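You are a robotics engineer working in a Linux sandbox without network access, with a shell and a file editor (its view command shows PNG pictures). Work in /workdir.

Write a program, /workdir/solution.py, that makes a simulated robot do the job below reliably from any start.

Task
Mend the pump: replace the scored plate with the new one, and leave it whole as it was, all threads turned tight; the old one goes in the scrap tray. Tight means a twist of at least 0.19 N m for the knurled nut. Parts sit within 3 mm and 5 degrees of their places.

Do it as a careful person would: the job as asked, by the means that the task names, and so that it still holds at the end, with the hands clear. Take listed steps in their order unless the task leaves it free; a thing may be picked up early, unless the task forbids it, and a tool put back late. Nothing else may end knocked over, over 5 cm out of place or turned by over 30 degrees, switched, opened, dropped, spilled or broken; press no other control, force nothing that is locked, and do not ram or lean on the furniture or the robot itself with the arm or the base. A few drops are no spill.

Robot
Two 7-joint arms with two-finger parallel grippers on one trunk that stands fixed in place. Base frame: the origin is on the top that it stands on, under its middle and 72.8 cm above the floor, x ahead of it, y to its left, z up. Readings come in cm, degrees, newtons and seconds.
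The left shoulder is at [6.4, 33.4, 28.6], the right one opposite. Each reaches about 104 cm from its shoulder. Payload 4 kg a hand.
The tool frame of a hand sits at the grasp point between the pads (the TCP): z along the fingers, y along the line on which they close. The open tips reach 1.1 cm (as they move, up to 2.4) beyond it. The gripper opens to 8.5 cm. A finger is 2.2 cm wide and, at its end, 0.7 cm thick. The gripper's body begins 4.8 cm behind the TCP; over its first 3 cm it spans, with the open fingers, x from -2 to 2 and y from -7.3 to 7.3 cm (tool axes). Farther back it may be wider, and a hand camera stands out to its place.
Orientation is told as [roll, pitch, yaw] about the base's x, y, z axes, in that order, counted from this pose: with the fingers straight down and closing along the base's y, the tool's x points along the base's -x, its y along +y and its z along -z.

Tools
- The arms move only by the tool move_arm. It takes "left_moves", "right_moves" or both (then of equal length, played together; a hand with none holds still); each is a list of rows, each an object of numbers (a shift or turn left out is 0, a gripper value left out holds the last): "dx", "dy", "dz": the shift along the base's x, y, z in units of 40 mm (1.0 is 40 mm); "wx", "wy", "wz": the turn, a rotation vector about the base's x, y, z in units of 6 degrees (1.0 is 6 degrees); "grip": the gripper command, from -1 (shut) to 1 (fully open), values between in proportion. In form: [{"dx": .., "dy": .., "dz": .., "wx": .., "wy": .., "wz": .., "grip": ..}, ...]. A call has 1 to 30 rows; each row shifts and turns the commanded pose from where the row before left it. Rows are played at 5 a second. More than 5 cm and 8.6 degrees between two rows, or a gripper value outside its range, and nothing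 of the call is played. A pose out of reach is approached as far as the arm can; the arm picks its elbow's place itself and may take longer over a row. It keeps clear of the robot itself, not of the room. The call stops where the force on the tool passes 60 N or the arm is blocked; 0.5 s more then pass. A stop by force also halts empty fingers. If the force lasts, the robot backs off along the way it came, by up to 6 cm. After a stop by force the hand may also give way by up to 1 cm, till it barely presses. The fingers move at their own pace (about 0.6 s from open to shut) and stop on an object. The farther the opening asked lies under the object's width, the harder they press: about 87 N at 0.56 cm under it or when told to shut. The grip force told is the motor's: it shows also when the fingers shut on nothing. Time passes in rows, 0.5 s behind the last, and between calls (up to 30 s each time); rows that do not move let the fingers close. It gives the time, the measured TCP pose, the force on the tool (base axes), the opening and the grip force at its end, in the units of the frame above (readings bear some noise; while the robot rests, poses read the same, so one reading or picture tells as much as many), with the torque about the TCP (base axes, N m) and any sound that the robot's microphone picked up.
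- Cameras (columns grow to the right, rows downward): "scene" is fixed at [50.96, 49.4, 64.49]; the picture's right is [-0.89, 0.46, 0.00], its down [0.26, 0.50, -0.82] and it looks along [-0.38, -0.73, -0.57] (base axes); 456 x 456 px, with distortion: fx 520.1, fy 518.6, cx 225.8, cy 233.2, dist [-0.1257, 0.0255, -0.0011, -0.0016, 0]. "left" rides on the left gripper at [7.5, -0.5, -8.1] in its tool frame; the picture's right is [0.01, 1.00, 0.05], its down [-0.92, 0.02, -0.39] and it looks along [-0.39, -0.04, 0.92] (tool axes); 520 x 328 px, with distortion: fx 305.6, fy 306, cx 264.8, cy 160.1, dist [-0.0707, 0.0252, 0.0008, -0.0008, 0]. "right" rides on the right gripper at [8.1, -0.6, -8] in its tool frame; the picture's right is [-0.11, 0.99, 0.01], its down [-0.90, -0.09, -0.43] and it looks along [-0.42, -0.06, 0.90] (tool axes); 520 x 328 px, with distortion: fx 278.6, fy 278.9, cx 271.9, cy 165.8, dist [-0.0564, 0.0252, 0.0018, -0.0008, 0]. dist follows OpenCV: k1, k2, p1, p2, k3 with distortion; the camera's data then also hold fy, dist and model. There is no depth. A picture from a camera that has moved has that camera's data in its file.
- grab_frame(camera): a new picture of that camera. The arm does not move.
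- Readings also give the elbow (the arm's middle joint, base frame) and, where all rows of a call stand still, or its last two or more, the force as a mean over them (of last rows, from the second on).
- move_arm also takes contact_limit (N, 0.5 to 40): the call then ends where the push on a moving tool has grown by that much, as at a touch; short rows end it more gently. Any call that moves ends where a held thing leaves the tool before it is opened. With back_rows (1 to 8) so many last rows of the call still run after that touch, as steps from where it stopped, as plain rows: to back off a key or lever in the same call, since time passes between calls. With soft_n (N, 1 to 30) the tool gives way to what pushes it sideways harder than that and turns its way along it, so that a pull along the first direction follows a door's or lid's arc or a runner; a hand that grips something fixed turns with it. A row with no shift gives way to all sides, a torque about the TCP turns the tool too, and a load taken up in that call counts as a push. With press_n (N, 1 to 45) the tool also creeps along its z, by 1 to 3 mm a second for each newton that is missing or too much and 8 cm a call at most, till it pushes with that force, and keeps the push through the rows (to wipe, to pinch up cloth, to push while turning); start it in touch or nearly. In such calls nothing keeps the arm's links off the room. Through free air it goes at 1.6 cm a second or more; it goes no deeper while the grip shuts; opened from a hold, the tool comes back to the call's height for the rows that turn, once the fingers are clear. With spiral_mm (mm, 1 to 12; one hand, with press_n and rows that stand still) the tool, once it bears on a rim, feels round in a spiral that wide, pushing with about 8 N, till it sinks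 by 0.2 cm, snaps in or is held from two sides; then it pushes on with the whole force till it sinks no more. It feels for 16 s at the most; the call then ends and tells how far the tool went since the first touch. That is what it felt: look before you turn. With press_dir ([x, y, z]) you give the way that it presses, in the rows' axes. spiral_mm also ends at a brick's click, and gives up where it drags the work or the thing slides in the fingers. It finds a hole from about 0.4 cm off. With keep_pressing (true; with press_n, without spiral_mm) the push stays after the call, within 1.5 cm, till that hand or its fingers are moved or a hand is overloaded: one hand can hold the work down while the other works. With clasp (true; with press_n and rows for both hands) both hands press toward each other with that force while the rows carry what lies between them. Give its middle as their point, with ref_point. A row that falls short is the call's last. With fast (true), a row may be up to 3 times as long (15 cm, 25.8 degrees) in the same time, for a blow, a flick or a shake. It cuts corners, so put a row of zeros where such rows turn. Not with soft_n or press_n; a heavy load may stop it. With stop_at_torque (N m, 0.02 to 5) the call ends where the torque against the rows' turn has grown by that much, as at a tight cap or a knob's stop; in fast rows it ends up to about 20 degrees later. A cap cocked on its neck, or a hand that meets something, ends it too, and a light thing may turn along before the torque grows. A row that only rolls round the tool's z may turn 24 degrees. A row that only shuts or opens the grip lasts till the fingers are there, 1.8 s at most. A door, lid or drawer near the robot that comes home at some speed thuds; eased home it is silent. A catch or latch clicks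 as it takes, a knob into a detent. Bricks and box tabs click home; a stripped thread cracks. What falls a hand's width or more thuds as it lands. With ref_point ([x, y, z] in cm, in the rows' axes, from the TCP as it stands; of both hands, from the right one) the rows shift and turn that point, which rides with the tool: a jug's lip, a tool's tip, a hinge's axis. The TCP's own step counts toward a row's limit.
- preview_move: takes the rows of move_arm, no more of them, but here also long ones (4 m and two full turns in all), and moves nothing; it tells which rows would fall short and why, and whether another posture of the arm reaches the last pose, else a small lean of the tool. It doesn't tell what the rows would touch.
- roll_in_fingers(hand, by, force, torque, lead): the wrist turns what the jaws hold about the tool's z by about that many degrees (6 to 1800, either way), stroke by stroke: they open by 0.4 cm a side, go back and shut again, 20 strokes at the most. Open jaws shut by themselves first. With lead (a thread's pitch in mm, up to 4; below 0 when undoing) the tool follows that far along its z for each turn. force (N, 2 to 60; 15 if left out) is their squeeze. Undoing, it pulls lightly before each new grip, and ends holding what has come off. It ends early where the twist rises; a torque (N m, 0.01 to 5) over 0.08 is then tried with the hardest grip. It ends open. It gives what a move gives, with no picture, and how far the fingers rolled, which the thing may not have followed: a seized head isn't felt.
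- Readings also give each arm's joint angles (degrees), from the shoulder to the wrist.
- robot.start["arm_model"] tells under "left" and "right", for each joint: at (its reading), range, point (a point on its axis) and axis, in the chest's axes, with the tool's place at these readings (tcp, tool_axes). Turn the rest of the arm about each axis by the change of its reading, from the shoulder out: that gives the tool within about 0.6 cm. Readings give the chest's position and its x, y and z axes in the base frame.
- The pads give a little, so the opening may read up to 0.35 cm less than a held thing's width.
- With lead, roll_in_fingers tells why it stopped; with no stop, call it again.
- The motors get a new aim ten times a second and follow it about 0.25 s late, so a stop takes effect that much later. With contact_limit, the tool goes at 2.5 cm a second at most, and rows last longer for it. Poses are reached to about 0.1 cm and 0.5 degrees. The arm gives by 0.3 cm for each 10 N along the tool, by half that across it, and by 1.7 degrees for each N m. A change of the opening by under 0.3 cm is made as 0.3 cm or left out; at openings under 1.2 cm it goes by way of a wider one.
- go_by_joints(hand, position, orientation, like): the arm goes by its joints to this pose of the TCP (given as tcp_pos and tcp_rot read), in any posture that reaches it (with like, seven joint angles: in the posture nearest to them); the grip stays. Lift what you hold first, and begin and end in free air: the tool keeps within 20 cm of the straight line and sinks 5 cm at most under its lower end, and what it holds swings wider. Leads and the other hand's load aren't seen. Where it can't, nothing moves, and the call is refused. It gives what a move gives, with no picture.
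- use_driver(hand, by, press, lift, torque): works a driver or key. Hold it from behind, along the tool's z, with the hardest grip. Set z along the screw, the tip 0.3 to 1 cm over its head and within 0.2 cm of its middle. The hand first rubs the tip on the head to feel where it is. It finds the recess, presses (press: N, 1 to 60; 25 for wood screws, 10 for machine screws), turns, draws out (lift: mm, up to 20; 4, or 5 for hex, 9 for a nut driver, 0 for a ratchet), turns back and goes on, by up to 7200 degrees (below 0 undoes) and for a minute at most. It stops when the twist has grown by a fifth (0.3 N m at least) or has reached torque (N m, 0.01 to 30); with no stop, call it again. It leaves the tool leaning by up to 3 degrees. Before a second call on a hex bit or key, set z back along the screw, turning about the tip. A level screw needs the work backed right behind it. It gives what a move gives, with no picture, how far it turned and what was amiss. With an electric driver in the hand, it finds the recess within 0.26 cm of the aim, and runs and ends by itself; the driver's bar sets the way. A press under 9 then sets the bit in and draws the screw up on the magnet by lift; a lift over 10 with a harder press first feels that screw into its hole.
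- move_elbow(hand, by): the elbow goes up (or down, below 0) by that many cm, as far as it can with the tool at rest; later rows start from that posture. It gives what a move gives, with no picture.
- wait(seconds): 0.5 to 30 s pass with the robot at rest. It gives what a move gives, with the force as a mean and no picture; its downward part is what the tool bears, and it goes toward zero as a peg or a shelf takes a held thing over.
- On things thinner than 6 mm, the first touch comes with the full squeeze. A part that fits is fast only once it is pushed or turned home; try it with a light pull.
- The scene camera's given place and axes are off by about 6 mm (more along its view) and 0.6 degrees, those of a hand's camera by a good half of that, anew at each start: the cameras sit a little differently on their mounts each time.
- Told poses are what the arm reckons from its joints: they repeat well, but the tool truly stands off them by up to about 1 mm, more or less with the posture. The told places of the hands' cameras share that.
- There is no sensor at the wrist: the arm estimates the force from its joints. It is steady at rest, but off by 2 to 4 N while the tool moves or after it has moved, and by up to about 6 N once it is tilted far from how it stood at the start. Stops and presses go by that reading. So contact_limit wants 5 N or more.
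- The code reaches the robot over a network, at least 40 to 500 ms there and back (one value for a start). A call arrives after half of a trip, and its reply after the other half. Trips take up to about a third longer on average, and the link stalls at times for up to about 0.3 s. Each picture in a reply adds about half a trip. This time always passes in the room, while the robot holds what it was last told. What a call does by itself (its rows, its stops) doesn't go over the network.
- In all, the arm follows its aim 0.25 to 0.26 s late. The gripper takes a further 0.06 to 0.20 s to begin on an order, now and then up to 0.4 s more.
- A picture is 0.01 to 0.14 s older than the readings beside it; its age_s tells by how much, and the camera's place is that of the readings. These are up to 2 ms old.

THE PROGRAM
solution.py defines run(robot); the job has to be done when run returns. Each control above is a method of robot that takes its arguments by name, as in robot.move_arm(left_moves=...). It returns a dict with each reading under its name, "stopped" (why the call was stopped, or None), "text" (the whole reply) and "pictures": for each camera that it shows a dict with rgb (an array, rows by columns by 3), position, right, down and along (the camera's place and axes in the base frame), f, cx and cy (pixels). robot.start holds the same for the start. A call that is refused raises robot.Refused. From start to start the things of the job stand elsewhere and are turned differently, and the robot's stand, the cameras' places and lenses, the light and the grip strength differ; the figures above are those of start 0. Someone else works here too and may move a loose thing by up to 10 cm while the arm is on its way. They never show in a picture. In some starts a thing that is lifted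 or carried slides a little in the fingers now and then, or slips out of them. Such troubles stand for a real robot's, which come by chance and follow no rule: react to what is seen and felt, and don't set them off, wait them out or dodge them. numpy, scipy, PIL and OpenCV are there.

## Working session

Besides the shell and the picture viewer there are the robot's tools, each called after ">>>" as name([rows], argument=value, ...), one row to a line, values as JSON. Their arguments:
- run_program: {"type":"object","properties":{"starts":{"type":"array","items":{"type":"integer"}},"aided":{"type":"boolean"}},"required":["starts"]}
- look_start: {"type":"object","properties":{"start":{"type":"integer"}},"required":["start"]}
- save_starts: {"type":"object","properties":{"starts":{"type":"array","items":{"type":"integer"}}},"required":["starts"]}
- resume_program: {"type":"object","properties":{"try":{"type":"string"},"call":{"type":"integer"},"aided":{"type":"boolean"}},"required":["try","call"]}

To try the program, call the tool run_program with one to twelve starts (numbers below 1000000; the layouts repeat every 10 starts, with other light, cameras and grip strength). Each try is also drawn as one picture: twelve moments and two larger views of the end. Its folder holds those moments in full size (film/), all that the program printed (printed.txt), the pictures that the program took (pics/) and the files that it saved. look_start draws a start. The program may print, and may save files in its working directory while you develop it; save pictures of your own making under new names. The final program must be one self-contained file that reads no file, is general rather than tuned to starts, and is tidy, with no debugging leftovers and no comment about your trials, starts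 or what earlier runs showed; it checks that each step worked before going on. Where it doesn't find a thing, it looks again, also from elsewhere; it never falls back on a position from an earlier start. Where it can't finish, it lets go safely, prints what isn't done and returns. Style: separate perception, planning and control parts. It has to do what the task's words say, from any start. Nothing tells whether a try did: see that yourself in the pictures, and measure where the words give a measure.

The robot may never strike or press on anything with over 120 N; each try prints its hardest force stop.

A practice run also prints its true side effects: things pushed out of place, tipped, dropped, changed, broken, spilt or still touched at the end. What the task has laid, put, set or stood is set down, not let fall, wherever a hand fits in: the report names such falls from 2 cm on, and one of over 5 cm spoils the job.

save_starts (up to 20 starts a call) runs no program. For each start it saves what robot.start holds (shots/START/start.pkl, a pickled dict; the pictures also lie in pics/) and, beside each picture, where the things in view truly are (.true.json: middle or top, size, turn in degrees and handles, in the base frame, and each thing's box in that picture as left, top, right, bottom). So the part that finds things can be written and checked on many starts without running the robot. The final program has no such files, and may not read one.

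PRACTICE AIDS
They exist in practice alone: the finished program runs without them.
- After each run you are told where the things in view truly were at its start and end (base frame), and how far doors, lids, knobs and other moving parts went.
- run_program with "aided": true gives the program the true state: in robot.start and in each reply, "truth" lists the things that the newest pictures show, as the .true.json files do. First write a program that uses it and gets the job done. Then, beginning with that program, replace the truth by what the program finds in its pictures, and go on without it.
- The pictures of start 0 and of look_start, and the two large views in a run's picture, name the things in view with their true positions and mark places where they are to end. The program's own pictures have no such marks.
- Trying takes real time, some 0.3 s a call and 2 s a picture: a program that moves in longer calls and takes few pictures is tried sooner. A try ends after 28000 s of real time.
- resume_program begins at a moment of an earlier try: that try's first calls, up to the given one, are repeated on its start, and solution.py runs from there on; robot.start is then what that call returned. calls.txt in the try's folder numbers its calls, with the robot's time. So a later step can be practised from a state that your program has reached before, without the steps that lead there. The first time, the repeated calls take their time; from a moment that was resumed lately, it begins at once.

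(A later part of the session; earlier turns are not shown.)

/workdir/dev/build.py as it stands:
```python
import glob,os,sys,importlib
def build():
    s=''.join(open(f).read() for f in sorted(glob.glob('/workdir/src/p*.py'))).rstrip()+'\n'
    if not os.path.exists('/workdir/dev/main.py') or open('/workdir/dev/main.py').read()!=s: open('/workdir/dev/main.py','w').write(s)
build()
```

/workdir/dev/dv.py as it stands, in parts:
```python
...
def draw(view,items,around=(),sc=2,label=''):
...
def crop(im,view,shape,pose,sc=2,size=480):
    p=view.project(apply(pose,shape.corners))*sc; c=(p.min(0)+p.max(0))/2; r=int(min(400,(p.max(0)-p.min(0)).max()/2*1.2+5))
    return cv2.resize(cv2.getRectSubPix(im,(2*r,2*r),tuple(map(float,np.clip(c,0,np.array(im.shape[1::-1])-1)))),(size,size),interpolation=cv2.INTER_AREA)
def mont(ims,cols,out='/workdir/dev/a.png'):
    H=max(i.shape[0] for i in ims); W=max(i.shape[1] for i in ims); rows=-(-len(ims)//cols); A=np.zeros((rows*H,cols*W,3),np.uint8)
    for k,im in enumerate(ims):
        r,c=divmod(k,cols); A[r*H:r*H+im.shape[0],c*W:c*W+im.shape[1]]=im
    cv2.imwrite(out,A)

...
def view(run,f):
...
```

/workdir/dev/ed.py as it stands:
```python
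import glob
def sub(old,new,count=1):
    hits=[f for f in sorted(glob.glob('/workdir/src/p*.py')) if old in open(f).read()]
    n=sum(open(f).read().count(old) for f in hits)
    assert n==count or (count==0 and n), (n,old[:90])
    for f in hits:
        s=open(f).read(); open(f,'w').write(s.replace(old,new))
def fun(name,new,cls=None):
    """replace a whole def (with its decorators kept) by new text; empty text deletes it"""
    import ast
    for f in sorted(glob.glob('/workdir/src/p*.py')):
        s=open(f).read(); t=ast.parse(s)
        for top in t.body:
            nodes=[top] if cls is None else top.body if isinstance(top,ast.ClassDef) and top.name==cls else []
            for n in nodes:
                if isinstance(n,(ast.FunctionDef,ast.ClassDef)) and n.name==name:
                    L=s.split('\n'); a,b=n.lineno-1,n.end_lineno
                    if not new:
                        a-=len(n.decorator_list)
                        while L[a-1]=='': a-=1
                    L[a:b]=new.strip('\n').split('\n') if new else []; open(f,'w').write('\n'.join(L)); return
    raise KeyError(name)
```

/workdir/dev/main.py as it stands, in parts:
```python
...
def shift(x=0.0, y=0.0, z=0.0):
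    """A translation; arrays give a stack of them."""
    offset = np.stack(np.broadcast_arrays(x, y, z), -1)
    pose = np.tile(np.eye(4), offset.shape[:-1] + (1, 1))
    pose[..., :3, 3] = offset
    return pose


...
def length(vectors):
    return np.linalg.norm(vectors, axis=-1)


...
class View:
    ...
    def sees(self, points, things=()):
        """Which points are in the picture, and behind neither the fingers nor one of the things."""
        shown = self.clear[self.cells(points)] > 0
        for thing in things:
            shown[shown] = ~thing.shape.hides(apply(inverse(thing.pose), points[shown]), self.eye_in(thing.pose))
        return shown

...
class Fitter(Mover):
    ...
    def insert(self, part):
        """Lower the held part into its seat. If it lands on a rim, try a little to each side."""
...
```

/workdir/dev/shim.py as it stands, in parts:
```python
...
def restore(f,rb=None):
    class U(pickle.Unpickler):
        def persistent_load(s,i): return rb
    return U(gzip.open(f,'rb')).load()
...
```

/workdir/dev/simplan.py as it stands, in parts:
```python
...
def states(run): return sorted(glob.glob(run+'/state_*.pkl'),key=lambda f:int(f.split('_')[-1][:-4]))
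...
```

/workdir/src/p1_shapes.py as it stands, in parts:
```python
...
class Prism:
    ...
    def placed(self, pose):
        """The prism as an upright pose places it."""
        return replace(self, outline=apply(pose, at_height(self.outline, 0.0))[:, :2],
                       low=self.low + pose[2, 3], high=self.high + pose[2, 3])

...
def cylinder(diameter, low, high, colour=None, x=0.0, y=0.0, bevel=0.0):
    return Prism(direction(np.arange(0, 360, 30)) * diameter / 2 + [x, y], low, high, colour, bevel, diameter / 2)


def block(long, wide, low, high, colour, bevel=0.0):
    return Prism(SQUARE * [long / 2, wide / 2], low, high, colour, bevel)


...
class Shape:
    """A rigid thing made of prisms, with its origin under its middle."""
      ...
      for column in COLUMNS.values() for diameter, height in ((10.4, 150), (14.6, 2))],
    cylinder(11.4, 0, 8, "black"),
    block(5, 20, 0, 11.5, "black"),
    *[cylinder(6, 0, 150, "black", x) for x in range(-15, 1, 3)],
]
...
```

View /workdir/dev/a.png

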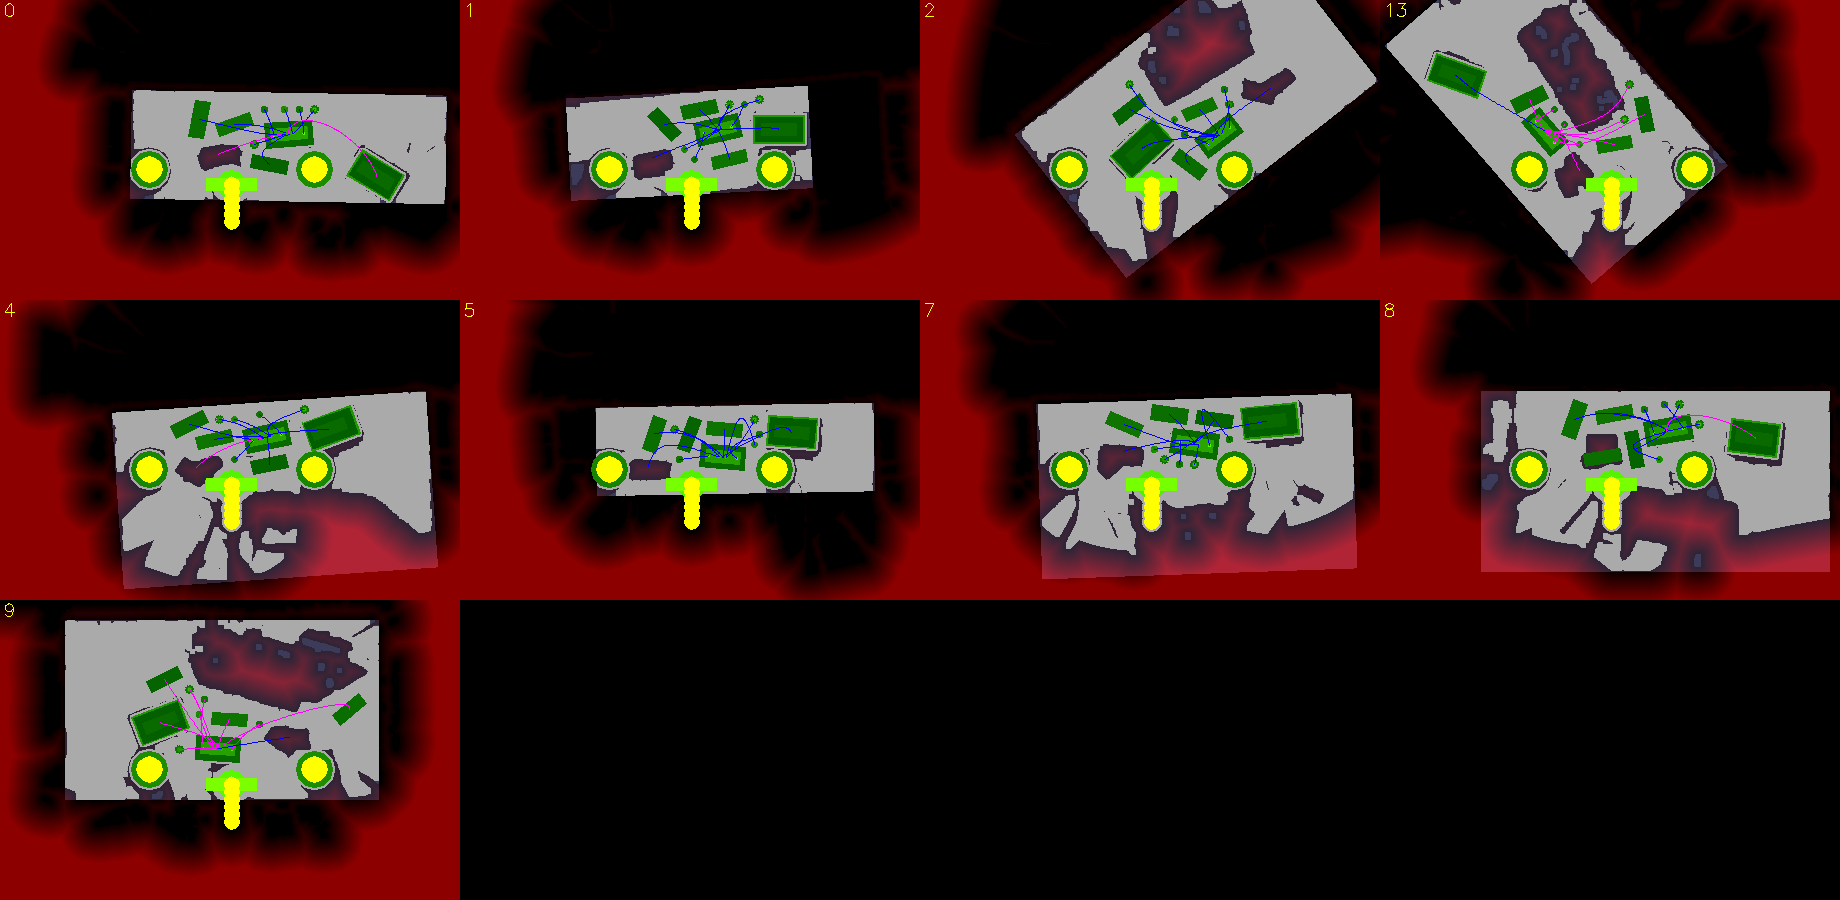

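```bash
cd /workdir && grep -n "new plate" runs/016_start8/log.txt | head -3 | cut -c1-200; cat > /tmp/t1.py <<'EOF'
import sys; sys.path.insert(0,'/workdir/dev')
from simplan import *
run='runs/016_start8'
rep=shim.restore(states(run)[2]); sc=rep.scene; p=sc.parts['new plate']
fs=sorted(glob.glob(run+'/pics/*.pk')); vs=[view(run,f[:-3]+'.png') for f in fs]
vs=sorted([v for v in vs if v.sees(np.array([[4,0,3.],[0,0,8]])).all()],key=lambda v:length(v.eye-[0,0,5]))[:3]
vs.append(view(run,sorted(glob.glob(run+'/pics/*scene.png'))[-1]))
ims=[crop(draw(v,[(Shape(TRUNK[4:6]),ROBOT.pose),(p.shape,p.pose)],sc=3),v,Shape(TRUNK[4:6]),shift(4),sc=3) for v in vs]
mont(ims,4)
EOF
python /tmp/t1.py
```

```text
64:  find new plate
68:    084_left.png spot new plate True 0.87/0.87/0.55x2 loose (10.73,3.85,-0.29 h98.9 t4.4)  ERR [ 0.01 -0.05  0.03] yaw -0.1 truetilt 4 0.0s
73:    plan move new plate seat Move(inf,None,None,None) 0.1s
```

View /workdir/dev/a.png

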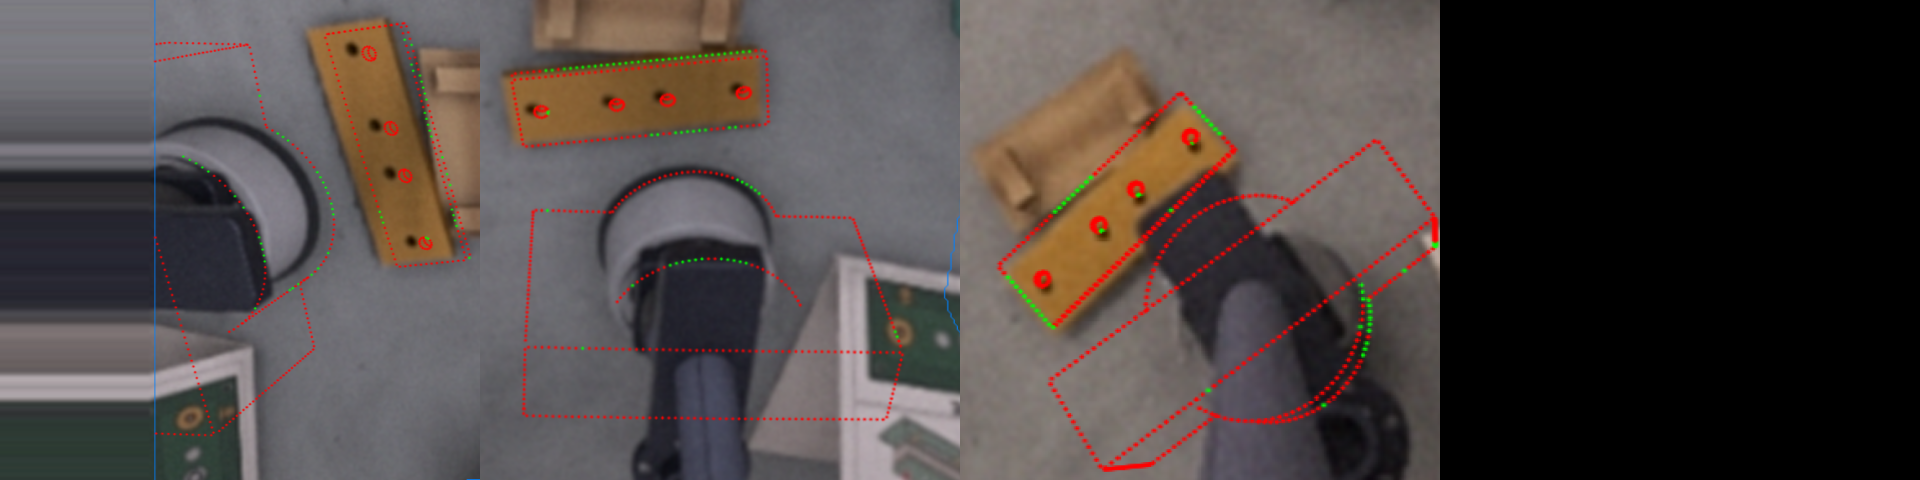

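```bash
cd /workdir && cat > /tmp/t1.py <<'EOF'
import sys; sys.path.insert(0,'/workdir/dev')
from simplan import *
ims=[]
S=Shape([cylinder(11.4,0,0.5,'black'),block(6,6,11,12,'black')])
for s in (0,1,2,13,4,5,6,7,8,9):
    run=f'runs/016_start{s}'
    v=view(run,sorted(glob.glob(run+'/pics/*scene.png'))[-1])
    ims.append(crop(draw(v,[(S,np.eye(4))],sc=3),v,Shape([block(16,16,0,20,'black')]),shift(-2),sc=3,size=380)); cv2.putText(ims[-1],f'{s} {v.eye.round()}',(3,16),0,0.6,(0,255,255),1)
mont(ims,5)
EOF
python /tmp/t1.py
```

```text
(no output)
```

View /workdir/dev/a.png

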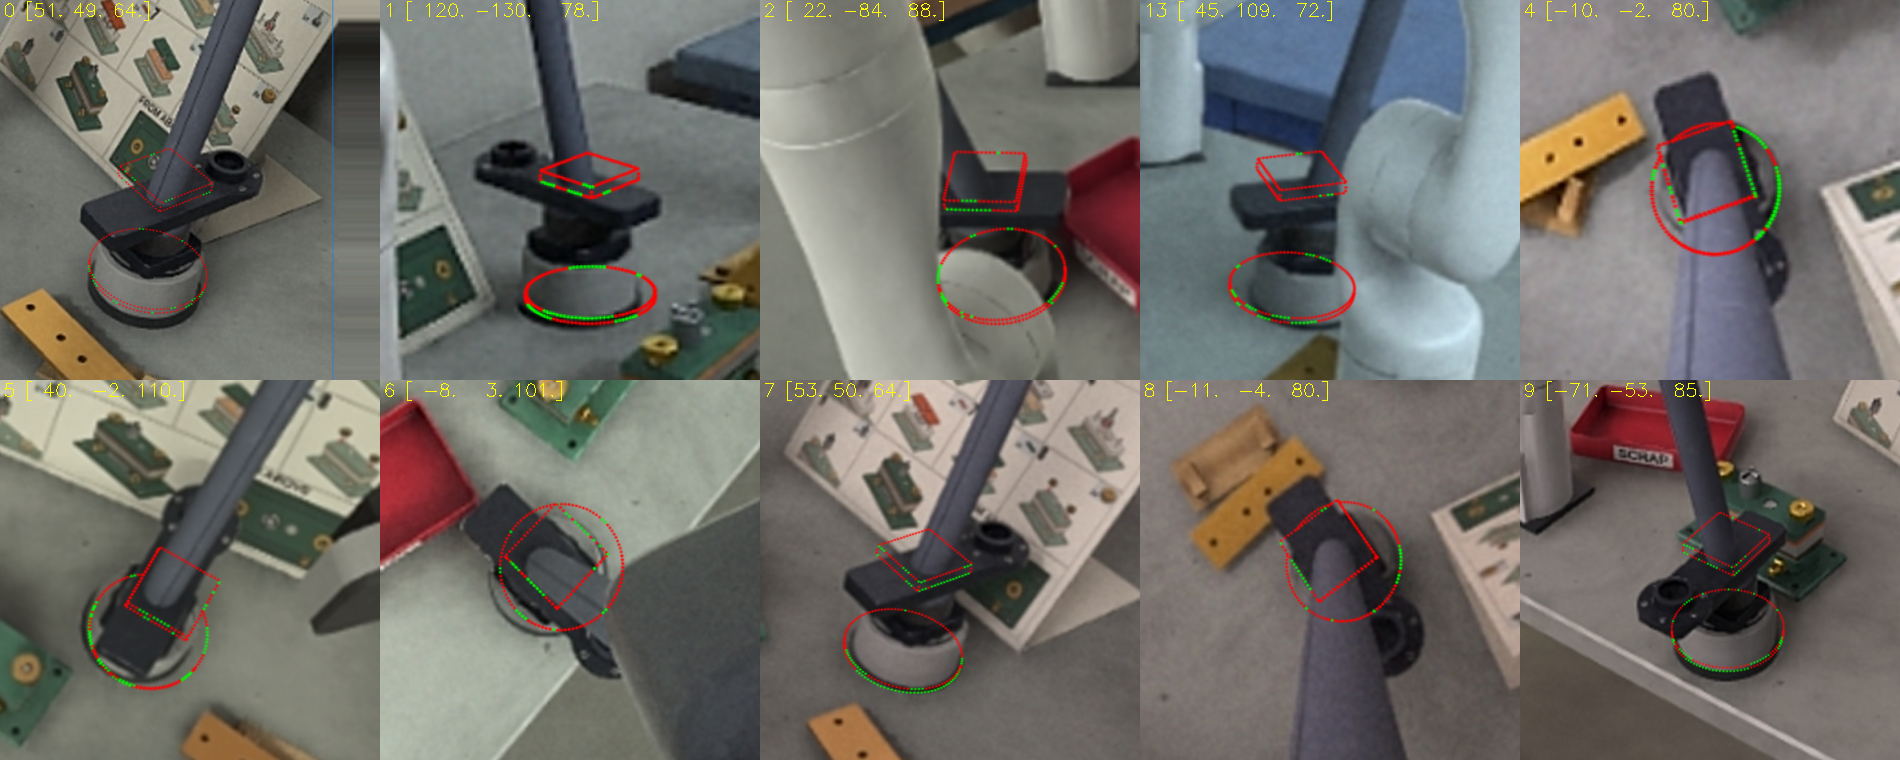

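```bash
cd /workdir && cat > /tmp/e1.py <<'EOF'
import sys; sys.path.insert(0,'/workdir/dev')
from ed import *
sub('''    cylinder(11.4, 0, 8, "black"),
    block(5, 20, 0, 11.5, "black"),
    *[cylinder(6, 0, 150, "black", x) for x in range(-15, 1, 3)],''','''    cylinder(11.4, 0, 5, "black"),
    block(20, 5.6, 0, 10, "black").placed(shift(-2.5)),
    *[cylinder(5.6, 0, 150, "black", x) for x in range(-15, 1, 3)],''')
EOF
python /tmp/e1.py; cat > /tmp/t1.py <<'EOF'
import sys; sys.path.insert(0,'/workdir/dev')
from simplan import *
ims=[]
S=Shape([cylinder(11.4,0,5,'black'),block(20,5.6,8,10,'black').placed(shift(-2.5))])
for s in (0,1,7,8,9):
    run=f'runs/016_start{s}'
    vs=[view(run,f[:-3]+'.png') for f in sorted(glob.glob(run+'/pics/*.pk'))]
    vs=sorted([v for v in vs if v.sees(np.array([[7,0,9.],[0,0,3]])).all()],key=lambda v:length(v.eye-[0,0,5]))[:1]
    for v in vs+[view(run,sorted(glob.glob(run+'/pics/*scene.png'))[-1])]*(s<7):
      ims.append(crop(draw(v,[(S,np.eye(4))],sc=3),v,S,np.eye(4),sc=3,size=300))
mont(ims,4)
EOF
python /tmp/t1.py; cp dev/a.png dev/b.png; python dev/simplan.py 016 8 0 4 5
```

```text
8 station 0 left d=[0. 0.] coup:l12 firs:l12 seco:l13 cove:l28 seal:l19 idle:l18 driv:l20 gear:l17 scor:r60(25,25) new:r63(21,20) gear:l25 driv:l3 idle:l0 seal:l0 cove:l5 seco:l0 firs:l0 coup:l0 5s
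0 station 0 left d=[0. 0.] coup:l12 firs:l11 seco:l13 cove:l22 seal:l16 idle:l14 driv:l18 gear:l16 scor:r68(20,20) new:l41 gear:l0 driv:l2 idle:l0 seal:l4 cove:l0 seco:l0 firs:l0 coup:l0 5s
4 station 0 left d=[0. 0.] coup:l14 firs:l16 seco:l20 cove:l52(5,5) seal:l26 idle:l22 driv:l20 gear:l17 scor:l13(5,5) new:r41(7,10) gear:r14(10,10) driv:l25 idle:l0 seal:l15 cove:l13(5,5) seco:l0 firs:l0 coup:l0 5s
5 station 2 left d=[0. 0.] coup:l20 firs:l27 seco:l23 cove:l38(10,10) seal:l10 idle:l26 driv:l30 gear:l22 scor:l13(10,10) new:l58(19,20) gear:l0 driv:l0 idle:l0 seal:l0 cove:l15(10,10) seco:l0 firs:l0 coup:l2 5s
```

View /workdir/dev/b.png

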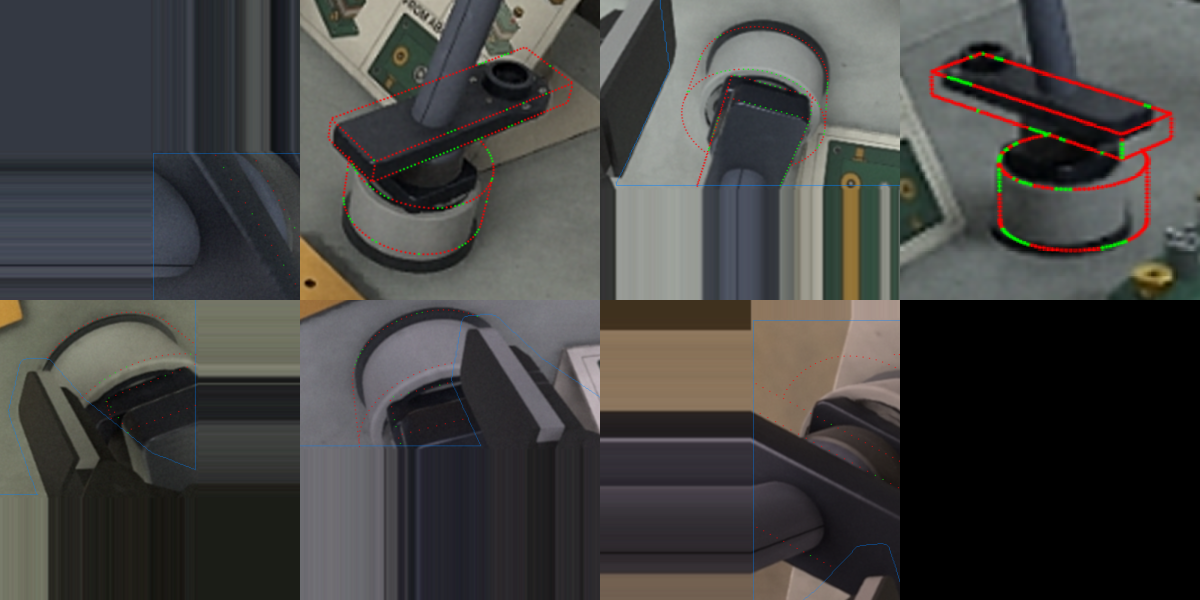

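```bash
cd /workdir && python dev/build.py && cat > solution.py <<'EOF'
import sys; sys.path.insert(0,'/workdir/dev'); import shim
def run(robot): shim.run(robot,until='second nut',most=3)
EOF
```

```text
(no output)
```

>>> run_program(starts=[0,1,6,9], aided=true)

```text
start 0: the program ran to its end; ended at 518 s after 235 calls; force stops 0; side effects: none; picture: runs/017_start0/film.png
truly, at the start (base frame, cm): new plate middle [12.1, 4.6, 1.0], turned 94.0 degrees; gear case middle [20.1, -22.9, 4.2], turned 94.0 degrees; idler gear middle [20.0, -21.4, 5.1], turned 112.0 degrees; seal plate middle [20.1, -22.9, 5.3], turned 94.0 degrees; pump cover middle [20.1, -22.9, 6.2], turned 94.0 degrees; shaft coupling middle [20.2, -24.3, 8.4], turned 94.0 degrees; knurled nut middle [20.5, -28.8, 7.7], turned 158.0 degrees; knurled nut middle [19.7, -16.9, 7.7], turned -59.0 degrees; scored plate middle [20.1, -22.9, 3.1], turned 94.0 degrees; scrap tray top [3.7, -57.5, -0.5], turned 59.0 degrees; pump base middle [20.1, -22.9, 3.7], turned 94.0 degrees
truly, at the end (base frame, cm): new plate middle [12.1, 4.6, 1.0], turned 94.0 degrees; gear case middle [20.1, -22.8, 4.2], turned 94.0 degrees; idler gear middle [20.0, -21.3, 5.1], turned 112.0 degrees; seal plate middle [20.1, -22.8, 5.3], turned 94.0 degrees; pump cover middle [20.1, -22.8, 6.2], turned 94.0 degrees; shaft coupling middle [30.0, -21.0, 0.8], turned 93.0 degrees; knurled nut middle [29.9, -13.0, -0.1], turned -162.0 degrees; scored plate middle [20.1, -22.8, 3.1], turned 94.0 degrees; scrap tray top [3.7, -57.5, -0.5], turned 59.0 degrees; pump base middle [20.1, -22.8, 3.7], turned 94.0 degrees; plate rest middle [10.6, 7.6, -0.1], turned 117.0 degrees

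start 1: the program ran to its end; ended at 427 s after 193 calls; force stops 0; side effects: none; picture: runs/017_start1/film.png
truly, at the start (base frame, cm): new plate middle [9.9, 15.9, 0.5], turned 101.0 degrees; gear case middle [21.8, -10.3, 4.0], turned 102.0 degrees; seal plate middle [21.8, -10.3, 5.1], turned 102.0 degrees; pump cover middle [21.8, -10.3, 5.9], turned 102.0 degrees; shaft coupling middle [22.1, -11.7, 8.0], turned 102.0 degrees; knurled nut middle [23.0, -15.8, 7.4], turned -57.0 degrees; knurled nut middle [20.6, -4.8, 7.4], turned 8.0 degrees; scored plate middle [21.8, -10.3, 2.9], turned 102.0 degrees; scrap tray top [22.1, -34.8, -0.4], turned 90.0 degrees; scrap tray middle [22.1, -34.8, 1.0], turned 90.0 degrees; pump base middle [21.8, -10.3, 3.5], turned 102.0 degrees
truly, at the end (base frame, cm): new plate middle [9.9, 15.9, 0.5], turned 101.0 degrees; gear case middle [21.8, -10.4, 4.0], turned 102.0 degrees; drive gear middle [22.1, -11.7, 6.0], turned 102.0 degrees; seal plate middle [21.8, -10.4, 5.1], turned 102.0 degrees; pump cover middle [21.8, -10.4, 5.9], turned 102.0 degrees; shaft coupling middle [16.1, 3.0, 0.8], turned -168.0 degrees; knurled nut middle [23.0, -15.9, 7.4], turned -57.0 degrees; knurled nut middle [30.0, 1.1, 0.0], turned 145.0 degrees; scored plate middle [21.8, -10.4, 2.9], turned 102.0 degrees; scrap tray top [22.1, -34.8, -0.4], turned 90.0 degrees; pump base middle [21.8, -10.4, 3.5], turned 102.0 degrees; plate rest middle [6.7, 17.0, -0.1], turned 96.0 degrees; scrap tray middle [22.1, -34.8, 1.0], turned 90.0 degrees

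start 6: the program ran to its end; ended at 516 s after 252 calls; force stops 0; side effects: none; picture: runs/017_start6/film.png
truly, at the start (base frame, cm): new plate middle [20.2, -44.6, 1.7], turned -81.0 degrees; gear case middle [11.2, -17.5, 4.8], turned -83.0 degrees; idler gear middle [11.4, -18.9, 5.6], turned -65.0 degrees; pump cover middle [11.2, -17.5, 6.7], turned -83.0 degrees; shaft coupling middle [11.1, -16.1, 8.9], turned -83.0 degrees; knurled nut middle [10.6, -11.8, 8.1], turned -83.0 degrees; knurled nut middle [11.9, -23.2, 8.2], turned 125.0 degrees; scrap tray top [17.1, 8.7, 0.3], turned -103.0 degrees; pump leaflet middle [47.5, -25.4, 13.9], turned -85.0 degrees; plate rest middle [19.4, -47.7, 0.8], turned -140.0 degrees
truly, at the end (base frame, cm): new plate middle [20.2, -44.6, 1.7], turned -81.0 degrees; gear case middle [14.0, -16.2, 4.8], turned -83.0 degrees; drive gear middle [13.8, -14.7, 6.8], turned -83.0 degrees; pump cover middle [14.0, -16.2, 6.7], turned -83.0 degrees; shaft coupling middle [20.0, -29.0, 1.5], turned 8.0 degrees; knurled nut middle [13.3, -10.5, 8.1], turned -83.0 degrees; knurled nut middle [32.0, 18.9, 0.7], turned -123.0 degrees; scrap tray top [17.1, 8.7, 0.3], turned -103.0 degrees; scrap tray middle [17.1, 8.7, 1.6], turned -103.0 degrees; pump base middle [14.0, -16.2, 4.3], turned -83.0 degrees

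start 9: the program ran to its end; ended at 422 s after 212 calls; force stops 0; side effects: none; picture: runs/017_start9/film.png
truly, at the start (base frame, cm): new plate middle [18.4, -22.6, 0.7], turned -95.0 degrees; gear case middle [14.2, 5.7, 3.9], turned -94.0 degrees; seal plate middle [14.2, 5.7, 4.9], turned -94.0 degrees; pump cover middle [14.2, 5.7, 5.7], turned -94.0 degrees; shaft coupling middle [14.3, 7.1, 7.8], turned -94.0 degrees; knurled nut middle [14.6, 11.3, 7.3], turned -163.0 degrees; knurled nut middle [13.9, 0.1, 7.1], turned 105.0 degrees; scored plate middle [14.2, 5.7, 2.8], turned -94.0 degrees; scrap tray top [24.6, 28.8, -0.5], turned -69.0 degrees; pump leaflet middle [44.0, -9.0, 11.8], turned -107.0 degrees; scrap tray middle [24.6, 28.8, 0.9], turned -69.0 degrees; plate rest middle [17.4, -19.6, -0.2], turned -126.0 degrees
truly, at the end (base frame, cm): new plate middle [18.4, -22.6, 0.7], turned -95.0 degrees; gear case middle [14.2, 5.7, 3.9], turned -94.0 degrees; drive gear middle [14.3, 7.1, 5.8], turned -94.0 degrees; seal plate middle [14.2, 5.7, 4.9], turned -94.0 degrees; pump cover middle [14.2, 5.7, 5.7], turned -94.0 degrees; shaft coupling middle [26.0, 13.1, 0.7], turned -5.0 degrees; knurled nut middle [14.6, 11.2, 7.3], turned -163.0 degrees; knurled nut middle [26.0, -10.9, -0.1], turned -6.0 degrees; scored plate middle [14.2, 5.7, 2.8], turned -94.0 degrees; scrap tray top [24.6, 28.8, -0.5], turned -69.0 degrees; plate rest middle [17.4, -19.6, -0.2], turned -126.0 degrees; pump leaflet middle [44.0, -9.0, 11.8], turned -107.0 degrees; pump base middle [14.2, 5.7, 3.4], turned -94.0 degrees; scrap tray middle [24.6, 28.8, 0.9], turned -69.0 degrees
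```

```bash
cd /workdir; grep -h "STEP\|MISHAP\|END\|Error" runs/017_start*/log.txt | cut -c1-120 | awk '{printf "%s | ", $0} /END/{print ""}'; awk '/STEP.*take_off coupling/{f=1} f' runs/017_start0/log.txt | head -90 | cut -c1-210 | sed 's/  */ /g'
```

```text
STEP #0 t=0 real=0 survey | STEP #30 t=74 real=56 find_things | STEP #103 t=234 real=217 set_up | STEP #108 t=250 real=229 take_off coupling | STEP #131 t=284 real=297 take_off first nut | STEP #235 t=518 real=999 take_off second nut | END t=518 real=999 | 
STEP #0 t=0 real=0 survey | STEP #29 t=76 real=58 find_things | STEP #68 t=161 real=155 set_up | STEP #68 t=161 real=156 take_off coupling | STEP #88 t=198 real=203 take_off first nut | STEP #193 t=427 real=984 take_off second nut | END t=427 real=984 | 
STEP #0 t=0 real=0 survey | STEP #28 t=77 real=58 find_things | STEP #68 t=164 real=155 set_up | STEP #79 t=184 real=194 take_off coupling | STEP #99 t=218 real=246 take_off first nut | MISHAP #100 the arm has no way to where it is needed | STEP #252 t=516 real=798 take_off second nut | END t=516 real=798 | 
STEP #0 t=0 real=0 survey | STEP #30 t=71 real=55 find_things | STEP #68 t=149 real=145 set_up | STEP #68 t=149 real=147 take_off coupling | STEP #89 t=178 real=182 take_off first nut | STEP #212 t=422 real=907 take_off second nut | END t=422 real=907 | 
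STEP #108 t=250 real=229 take_off coupling
 plan move coupling bench Move(12,left,bench,(30.00,-21.00,-0.83 h94.2 t0.0)) 0.1s
 pick coupling Move(12,left,bench,(30.00,-21.00,-0.83 h94.2 t0.0))
 close_on coupling (0.00,0.00,2.87 h0.0 t180.0)
 #110 256.9 l 27 [ 20.27 -24.32 13.68] [ 0. 0. -160.8] F [-0. -2. -2.] Mz 0.05 w 8.52 0.0 q [ 78 46 4 68 -3 66 -93] 
 #111 258.4 l 2 [ 20.27 -24.32 13.7 ] [ 0. 0. -160.8] F [-0. -2. -2.] Mz 0.04 w 3.44 0.1 q [ 78 46 4 68 -3 66 -93] 
 138_left.png spot_pump True 0.63/0.69/0.69x2 (20.09,-22.86,-0.83 h94.1 t0.0) ERR [-0.01 0.04 -0.04] yaw 0.1 truetilt 0 0.2s
 138_left.png spot coupling True 0.67/0.67/0.66x14 seated (20.19,-24.34,6.78 h95.4 t0.0) rise 0.00 ERR [-0.01 -0.04 -0.03] yaw 1.4 truetilt 0 0.2s
 #113 260.2 l 2 [ 20.12 -24.36 13.69] [ 0. 0. -160.9] F [ 0. -0. -2.] Mz 0.04 w 3.44 0.1 q [ 78 46 4 68 -3 66 -93] 
 #114 261.2 l 2 [ 20.25 -24.32 13.8 ] [ 0. -0.1 -160.8] F [-0. -0. -2.] Mz -0.01 w 3.44 0.2 q [ 78 46 4 68 -3 66 -93] 
 #115 262.3 l 2 [ 20.16 -24.28 13.67] [ 0. 0. -160.9] F [ 0. 1. -1.] Mz 0.01 w 3.44 0.1 q [ 78 46 4 68 -3 66 -93] 
 #116 265.0 l 10 {'contact_limit': 9} [ 20.14 -24.34 9.87] [ 0.2 -0.1 -160.9] F [-1. 3. 4.] Mz 0.0 w 3.44 0.0 q [ 78 49 4 71 -4 60 -93] 
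 144_left.png spot_pump True 0.59/0.65/0.65x2 (20.13,-22.84,-0.83 h94.2 t0.0) ERR [ 0.03 0.06 -0.04] yaw 0.2 truetilt 0 0.1s
 144_left.png spot coupling True 0.59/0.59/0.59x14 seated (20.24,-24.32,6.79 h94.5 t0.0) rise 0.01 ERR [ 0.04 -0.02 -0.02] yaw 0.5 truetilt 0 0.2s
 #118 266.7 l 2 [ 20.25 -24.29 9.39] [ -0.1 0. -160.8] F [-0. 1. 1.] Mz 0.05 w 3.44 0.1 q [ 78 49 4 71 -4 60 -93] 
 #119 267.9 l 2 [ 20.31 -24.32 9.52] [ -0.2 0. -160.8] F [-1. 2. -2.] Mz -0.02 w 3.44 0.1 q [ 78 49 4 70 -4 61 -93] 
 #120 268.9 l 2 [ 20.3 -24.37 9.66] [ -0.2 0.1 -160.7] F [-1. 3. -2.] Mz -0.02 w 3.44 0.0 q [ 78 49 4 70 -4 61 -93] 
 #121 270.4 l 2 [ 20.11 -24.43 9.91] [ 0.6 0.1 -160.7] F [1. 2. 0.] Mz -0.08 w 2.56 54.5 q [ 78 48 4 71 -3 60 -93] 
 #122 272.9 l 9 {'contact_limit': 9} [ 20.2 -24.42 13.61] [ 0.5 0.1 -160.7] F [ 1. -1. -4.] Mz -0.22 w 2.56 54.4 q [ 78 46 4 69 -3 65 -93] 
 150_left.png spot_held coupling True 0.51/0.55/0.55x2 held (20.27,-24.39,10.49 h94.6 t0.1) ERR [-0.03 0.01 -0.12] yaw -0.4 truetilt 0 0.0s
 plan move coupling bench Move(12,left,bench,(30.00,-21.00,-0.83 h94.6 t0.0)) 0.0s
 put coupling Move(12,left,bench,(30.00,-21.00,-0.83 h94.6 t0.0))
 #125 276.8 l 13 [ 29.89 -20.94 3.74] [ 0.5 0.1 -160.7] F [-1. 0. -1.] Mz -0.02 w 2.56 54.5 q [ 68 53 4 74 -4 52 -83] 
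 153_left.png spot_held coupling True 0.52/0.58/0.58x2 held (29.99,-20.93,0.69 h96.3 t0.3) ERR [ 0. -0.03 -0.02] yaw 1.3 truetilt 0 0.0s
 #127 278.2 l 2 [ 29.9 -21.09 3.61] [ 0.5 0.1 -162.6] F [-0. -1. -0.] Mz 0.09 w 2.56 53.9 q [ 68 54 3 74 -3 52 -81] 
 #128 280.3 l 7 {'contact_limit': 9} [ 29.87 -20.98 2.27] [ 0.8 0.3 -162.6] F [-1. 1. 2.] Mz -0.07 w 2.56 54.2 q [ 68 54 3 75 -3 50 -81] 
 #129 281.9 l 2 [ 29.86 -21. 2.16] [ 0.8 0.3 -162.6] F [ 0. -0. 1.] Mz 0.0 w 4.99 0.1 q [ 68 54 3 75 -3 50 -81] 
 #130 283.6 l 5 [ 29.87 -20.97 6.03] [ 0.8 0.3 -162.6] F [ 0. 0. -3.] Mz 0.03 w 4.99 0.0 q [ 68 51 4 74 -3 54 -81] 
 159_left.png spot coupling True 0.63/0.63/0.63x5 loose (29.97,-20.97,-0.83 h93.3 t0.0) ERR [-0.03 0.03 -0.04] yaw 0.3 truetilt 0 0.1s
STEP #131 t=284 real=297 take_off first nut
 slide_pump (20.13,-22.84,-0.80 h94.2 t0.0)
 plan move first nut bench Move(11,left,bench,(30.00,-13.00,-0.83 h154.2 t0.0)) 0.1s
 pick first nut Move(11,left,bench,(30.00,-13.00,-0.83 h154.2 t0.0))
 unscrew first nut
 close_on first nut (0.00,0.00,2.86 h-69.4 t180.0) True
 #133 290.8 l 28 [ 19.73 -17.01 13.16] [ 0.2 0.1 -14.6] F [ 1. -2. -1.] Mz 0.06 w 4.99 0.1 q [ 48 48 -50 85 39 66 90] 
 #134 292.1 l 2 [ 19.74 -16.98 13.14] [ 0.1 0.1 -14.5] F [ 1. -2. -1.] Mz 0.07 w 4.99 0.0 q [ 48 48 -50 85 39 65 90] 
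 163_left.png spot_pump True 0.63/0.74/0.74x2 (20.15,-22.82,-0.82 h94.1 t0.0) ERR [ 0.05 0.08 -0.04] yaw 0.1 truetilt 0 0.2s
 163_left.png spot first nut True 0.55/0.55/0.54x3 seated (19.73,-16.90,6.85 h94.1 t0.0) rise 0.07 ERR [ 0.03 -0. -0.08] yaw 3.1 truetilt 0 0.0s
 #136 293.7 l 2 [ 19.71 -16.89 13.17] [ 0.1 0.1 -14.5] F [ 0. 0. -0.] Mz 0.06 w 4.99 0.1 q [ 47 48 -50 85 39 65 90] 
 #137 295.9 l 8 {'contact_limit': 9} [ 19.7 -16.9 9.74] [ 0.2 0.2 -14.5] F [1. 0. 0.] Mz -0.01 w 4.99 0.0 q [ 48 51 -48 87 41 61 88] 
 167_left.png spot_pump True 0.66/0.68/0.68x2 (20.15,-22.82,-0.84 h94.1 t0.0) ERR [ 0.05 0.08 -0.05] yaw 0.1 truetilt 0 0.1s
 167_left.png spot first nut True 0.59/0.59/0.59x3 seated (19.72,-16.90,6.84 h94.1 t0.0) rise 0.07 ERR [ 0.02 -0. -0.09] yaw 3.1 truetilt 0 0.0s
 #139 297.9 l 2 [ 19.74 -16.91 9.81] [ 0.1 0.1 -14.9] F [ 1. -2. 1.] Mz -0.05 w 2.76 87.0 q [ 48 51 -48 87 41 61 88] 
 #140 298.8 l 1 [ 19.73 -16.91 9.81] [ 0.1 0.1 -14.9] F [0. 1. 8.] Mz -0.05 w 2.76 87.0 q [ 48 51 -48 87 41 61 88] 
 #141 300.4 l 5 {'stop_at_torque': 2.0} [ 19.74 -16.9 9.82] [ 0.1 0.1 -0.1] F [1. 1. 8.] Mz -0.05 w 2.76 86.2 q [ 50 49 -45 87 38 60 76] 
 171_left.png spot_pump True 0.64/0.65/0.65x2 (20.13,-22.80,-0.83 h94.1 t0.0) ERR [ 0.03 0. -0.05] yaw 0.1 truetilt 0 0.1s
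 171_left.png spot first nut True 0.39/0.39/0.39x3 seated (19.70,-16.88,6.84 h94.1 t0.0) rise 0.07 ERR [ 0. 0.02 -0.09] yaw 3.1 truetilt 0 0.0s
 #143 302.6 l 2 [ 19.74 -16.9 9.81] [ 0.1 0.1 -0.1] F [ 2. -0. 0.] Mz -0.04 w 3.64 0.1 q [ 50 49 -45 87 38 60 76] 
 #144 303.9 l 3 [ 19.72 -16.9 9.41] [ 0.1 0.1 -14.4] F [ 0. -2. -1.] Mz -0.03 w 3.64 0.0 q [ 48 51 -48 87 41 61 88] 
 174_left.png spot_pump True 0.63/0.66/0.66x2 (20.13,-22.83,-0.84 h94.1 t0.0) ERR [ 0.03 -0.03 -0.05] yaw 0.1 truetilt 0 0.1s
 174_left.png spot first nut True 0.54/0.55/0.55x3 seated (19.71,-16.92,6.85 h94.1 t0.0) rise 0.08 ERR [ 0.01 -0.02 -0.08] yaw 3.1 truetilt 0 0.0s
 #146 305.5 l 2 [ 19.71 -16.91 9.65] [ 0. 0.1 -14.4] F [ 1. 0. -2.] Mz -0.08 w 3.64 0.0 q [ 48 51 -48 87 41 61 88] 
 #147 306.9 l 2 [ 19.66 -16.89 9.65] [ -0.1 -0.3 -14.5] F [-0. 2. -1.] Mz -0.07 w 2.76 55.8 q [ 48 50 -48 88 41 60 88] 
 #148 313.7 l 30 {'stop_at_torque': 1.0} [ 19.69 -16.91 9.71] [ -0.1 0.2 -134.2] F [1. 1. 1.] Mz -0.11 w 2.76 55.8 q [ 84 41 15 89 -12 52 -111] 
 179_left.png spot_pump True 0.67/0.67/0.65x2 (20.09,-22.83,-0.83 h94.1 t0.0) ERR [-0.01 -0.03 -0.04] yaw 0.1 truetilt 0 0.1s
 179_left.png spot first nut True 0.49/0.50/0.50x3 seated (19.67,-16.91,6.93 h94.1 t0.0) rise 0.15 ERR [-0.03 -0.01 0. ] yaw 3.1 truetilt 0 0.0s
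 #150 315.5 l 2 [ 19.68 -16.91 9.66] [ -0.1 0.2 -134.2] F [-1. 1. -1.] Mz -0.08 w 3.6 0.1 q [ 84 41 15 89 -12 52 -111] 
 #151 322.2 l 30 [ 19.73 -16.92 9.65] [ 0.2 0. -14.6] F [-0. -1. -1.] Mz -0.15 w 3.6 0.2 q [ 49 50 -47 87 41 61 89] 
 182_left.png spot_pump True 0.63/0.66/0.66x2 (20.14,-22.82,-0.84 h94.1 t0.0) ERR [ 0.04 -0.02 -0.05] yaw 0.1 truetilt 0 0.1s
 182_left.png spot first nut True 0.57/0.57/0.57x3 seated (19.72,-16.91,6.93 h94.1 t0.0) rise 0.16 ERR [ 0.02 -0.01 0.01] yaw 3.1 truetilt 0 0.0s
 #153 323.7 l 2 [ 19.73 -16.91 9.82] [ 0.2 0. -14.6] F [-0. 0. -1.] Mz -0.15 w 3.6 0.1 q [ 49 50 -47 87 41 61 88] 
 #154 325.1 l 2 [ 19.72 -16.92 9.85] [ 0.2 0. -15. ] F [ 0. 0. -0.] Mz -0.16 w 2.71 54.3 q [ 49 50 -48 87 41 61 89] 
 #155 331.8 l 30 {'stop_at_torque': 1.0} [ 19.65 -16.95 9.91] [ 0.1 0.2 -134.4] F [-1. 0. 0.] Mz -0.11 w 2.71 53.4 q [ 84 41 15 89 -12 52 -110] 
 187_left.png spot_pump True 0.68/0.68/0.63x2 (20.09,-22.83,-0.83 h94.1 t0.0) ERR [-0.01 -0.03 -0.04] yaw 0.1 truetilt 0 0.1s
 187_left.png spot first nut True 0.54/0.54/0.54x3 seated (19.67,-16.92,7.03 h94.1 t0.0) rise 0.25 ERR [-0.03 -0.02 0. ] yaw 2.1 truetilt 0 0.0s
 #157 333.5 l 2 [ 19.69 -16.85 9.74] [ 0. 0.2 -134.7] F [-0. -0. -1.] Mz -0.03 w 3.6 0.1 q [ 84 41 15 89 -12 52 -110] 
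 #158 340.2 l 30 [ 19.71 -16.9 9.75] [ -0.1 -0.1 -14.8] F [ 1. 0. -1.] Mz -0.01 w 3.6 0.0 q [ 48 51 -48 87 41 61 88] 
 190_left.png spot_pump True 0.61/0.64/0.64x2 (20.16,-22.80,-0.84 h94.1 t0.0) ERR [ 0.06 0. -0.06] yaw 0.1 truetilt 0 0.1s
 190_left.png spot first nut True 0.59/0.59/0.59x3 seated (19.73,-16.89,7.01 h94.1 t0.0) rise 0.25 ERR [ 0.03 0.01 -0.01] yaw 2.1 truetilt 0 0.0s
 #160 341.8 l 2 [ 19.7 -16.92 9.91] [ -0.1 -0.1 -14.7] F [ 1. 0. -2.] Mz 0.01 w 3.6 0.2 q [ 48 50 -48 87 41 61 88] 
 #161 343.3 l 2 [ 19.69 -16.91 9.9 ] [ -0.1 -0.1 -14.8] F [ 1. -1. -1.] Mz 0.01 w 2.76 54.4 q [ 48 50 -48 87 41 61 88] 
 #162 350.0 l 30 {'stop_at_torque': 1.0} [ 19.65 -16.92 10. ] [ 0.3 0.1 -134.4] F [ 1. 0. -2.] Mz -0.08 w 2.76 54.8 q [ 84 41 15 89 -12 52 -111] 
 195_left.png spot_pump True 0.67/0.67/0.63x2 (20.09,-22.85,-0.83 h94.1 t0.0) ERR [-0.01 0.05 -0.04] yaw 0.1 truetilt 0 0.1s
 195_left.png spot first nut True 0.53/0.53/0.52x3 seated (19.67,-16.94,7.11 h94.1 t0.0) rise 0.34 ERR [-0.03 -0.04 -0.01] yaw 2.1 truetilt 0 0.0s
 #164 351.8 l 2 [ 19.67 -16.92 9.97] [ 0.3 0.1 -134.4] F [-0. 1. -1.] Mz -0.08 w 3.64 0.1 q [ 84 41 15 89 -12 52 -111] 
 #165 358.4 l 30 [ 19.76 -16.91 9.91] [ 0.1 -0.4 -15.3] F [-0. 0. -1.] Mz -0.02 w 3.64 0.0 q [ 49 50 -47 87 41 61 89] 
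 198_left.png spot_pump True 0.59/0.64/0.64x2 (20.15,-22.82,-0.84 h94.1 t0.0) ERR [ 0.05 0.08 -0.05] yaw 0.1 truetilt 0 0.1s
 198_left.png spot first nut True 0.62/0.62/0.62x3 seated (19.73,-16.91,7.09 h94.1 t0.0) rise 0.32 ERR [ 0.03 -0.01 -0.04] yaw 2.1 truetilt 0 0.0s
 #167 359.9 l 2 [ 19.68 -16.91 9.96] [ 0.2 0.1 -14.7] F [ 0. -1. -1.] Mz -0.02 w 3.64 0.0 q [ 48 50 -48 87 40 61 89] 
 #168 361.4 l 2 [ 19.68 -16.92 9.93] [ 0.2 0.1 -14.2] F [ 0. -0. -2.] Mz -0.04 w 2.76 49.6 q [ 49 50 -47 87 40 61 88] 
 #169 368.1 l 30 {'stop_at_torque': 1.0} [ 19.69 -16.92 10.01] [ -0.2 0.1 -134.4] F [ 1. 1. -0.] Mz -0.19 w 2.76 49.8 q [ 83 41 14 89 -11 52 -111] 
 202_left.png spot_pump True 0.67/0.67/0.63x2 (20.12,-22.82,-0.83 h94.1 t0.0) ERR [ 0.02 -0.02 -0.04] yaw 0.1 truetilt 0 0.1s
 202_left.png spot first nut True 0.51/0.51/0.47x3 seated (19.70,-16.90,7.19 h94.1 t0.0) rise 0.41 ERR [-0. -0. -0.04] yaw 3.1 truetilt 0 0.0s
 #171 369.9 l 2 [ 19.69 -16.92 10.01] [ -0.2 0.1 -134.5] F [-0. -1. -0.] Mz -0.24 w 3.6 0.1 q [ 83 41 14 88 -11 52 -111] 
 #172 376.6 l 30 [ 19.72 -16.88 9.98] [ -0.1 0.1 -14.5] F [0. 1. 0.] Mz 0.02 w 3.6 0.0 q [ 48 50 -48 87 41 61 88] 
 206_left.png spot_pump True 0.60/0.66/0.66x2 (20.16,-22.80,-0.84 h94.1 t0.0) ERR [ 0.06 0. -0.05] yaw 0.1 truetilt 0 0.1s
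 206_left.png spot first nut True 0.64/0.64/0.64x3 seated (19.73,-16.88,7.18 h94.1 t0.0) rise 0.41 ERR [ 0.03 0.02 -0.05] yaw 3.1 truetilt 0 0.0s
 #174 378.2 l 2 [ 19.7 -16.91 10.01] [ -0.1 0. -14.4] F [0. 1. 1.] Mz 0.04 w 2.76 47.8 q [ 48 50 -48 87 41 61 88] 
 #175 384.9 l 30 {'stop_at_torque': 1.0} [ 19.66 -16.92 10.09] [ -0.1 0.1 -134.2] F [-1. 0. 2.] Mz -0.15 w 2.76 47.9 q [ 84 41 15 89 -12 52 -110] 
```

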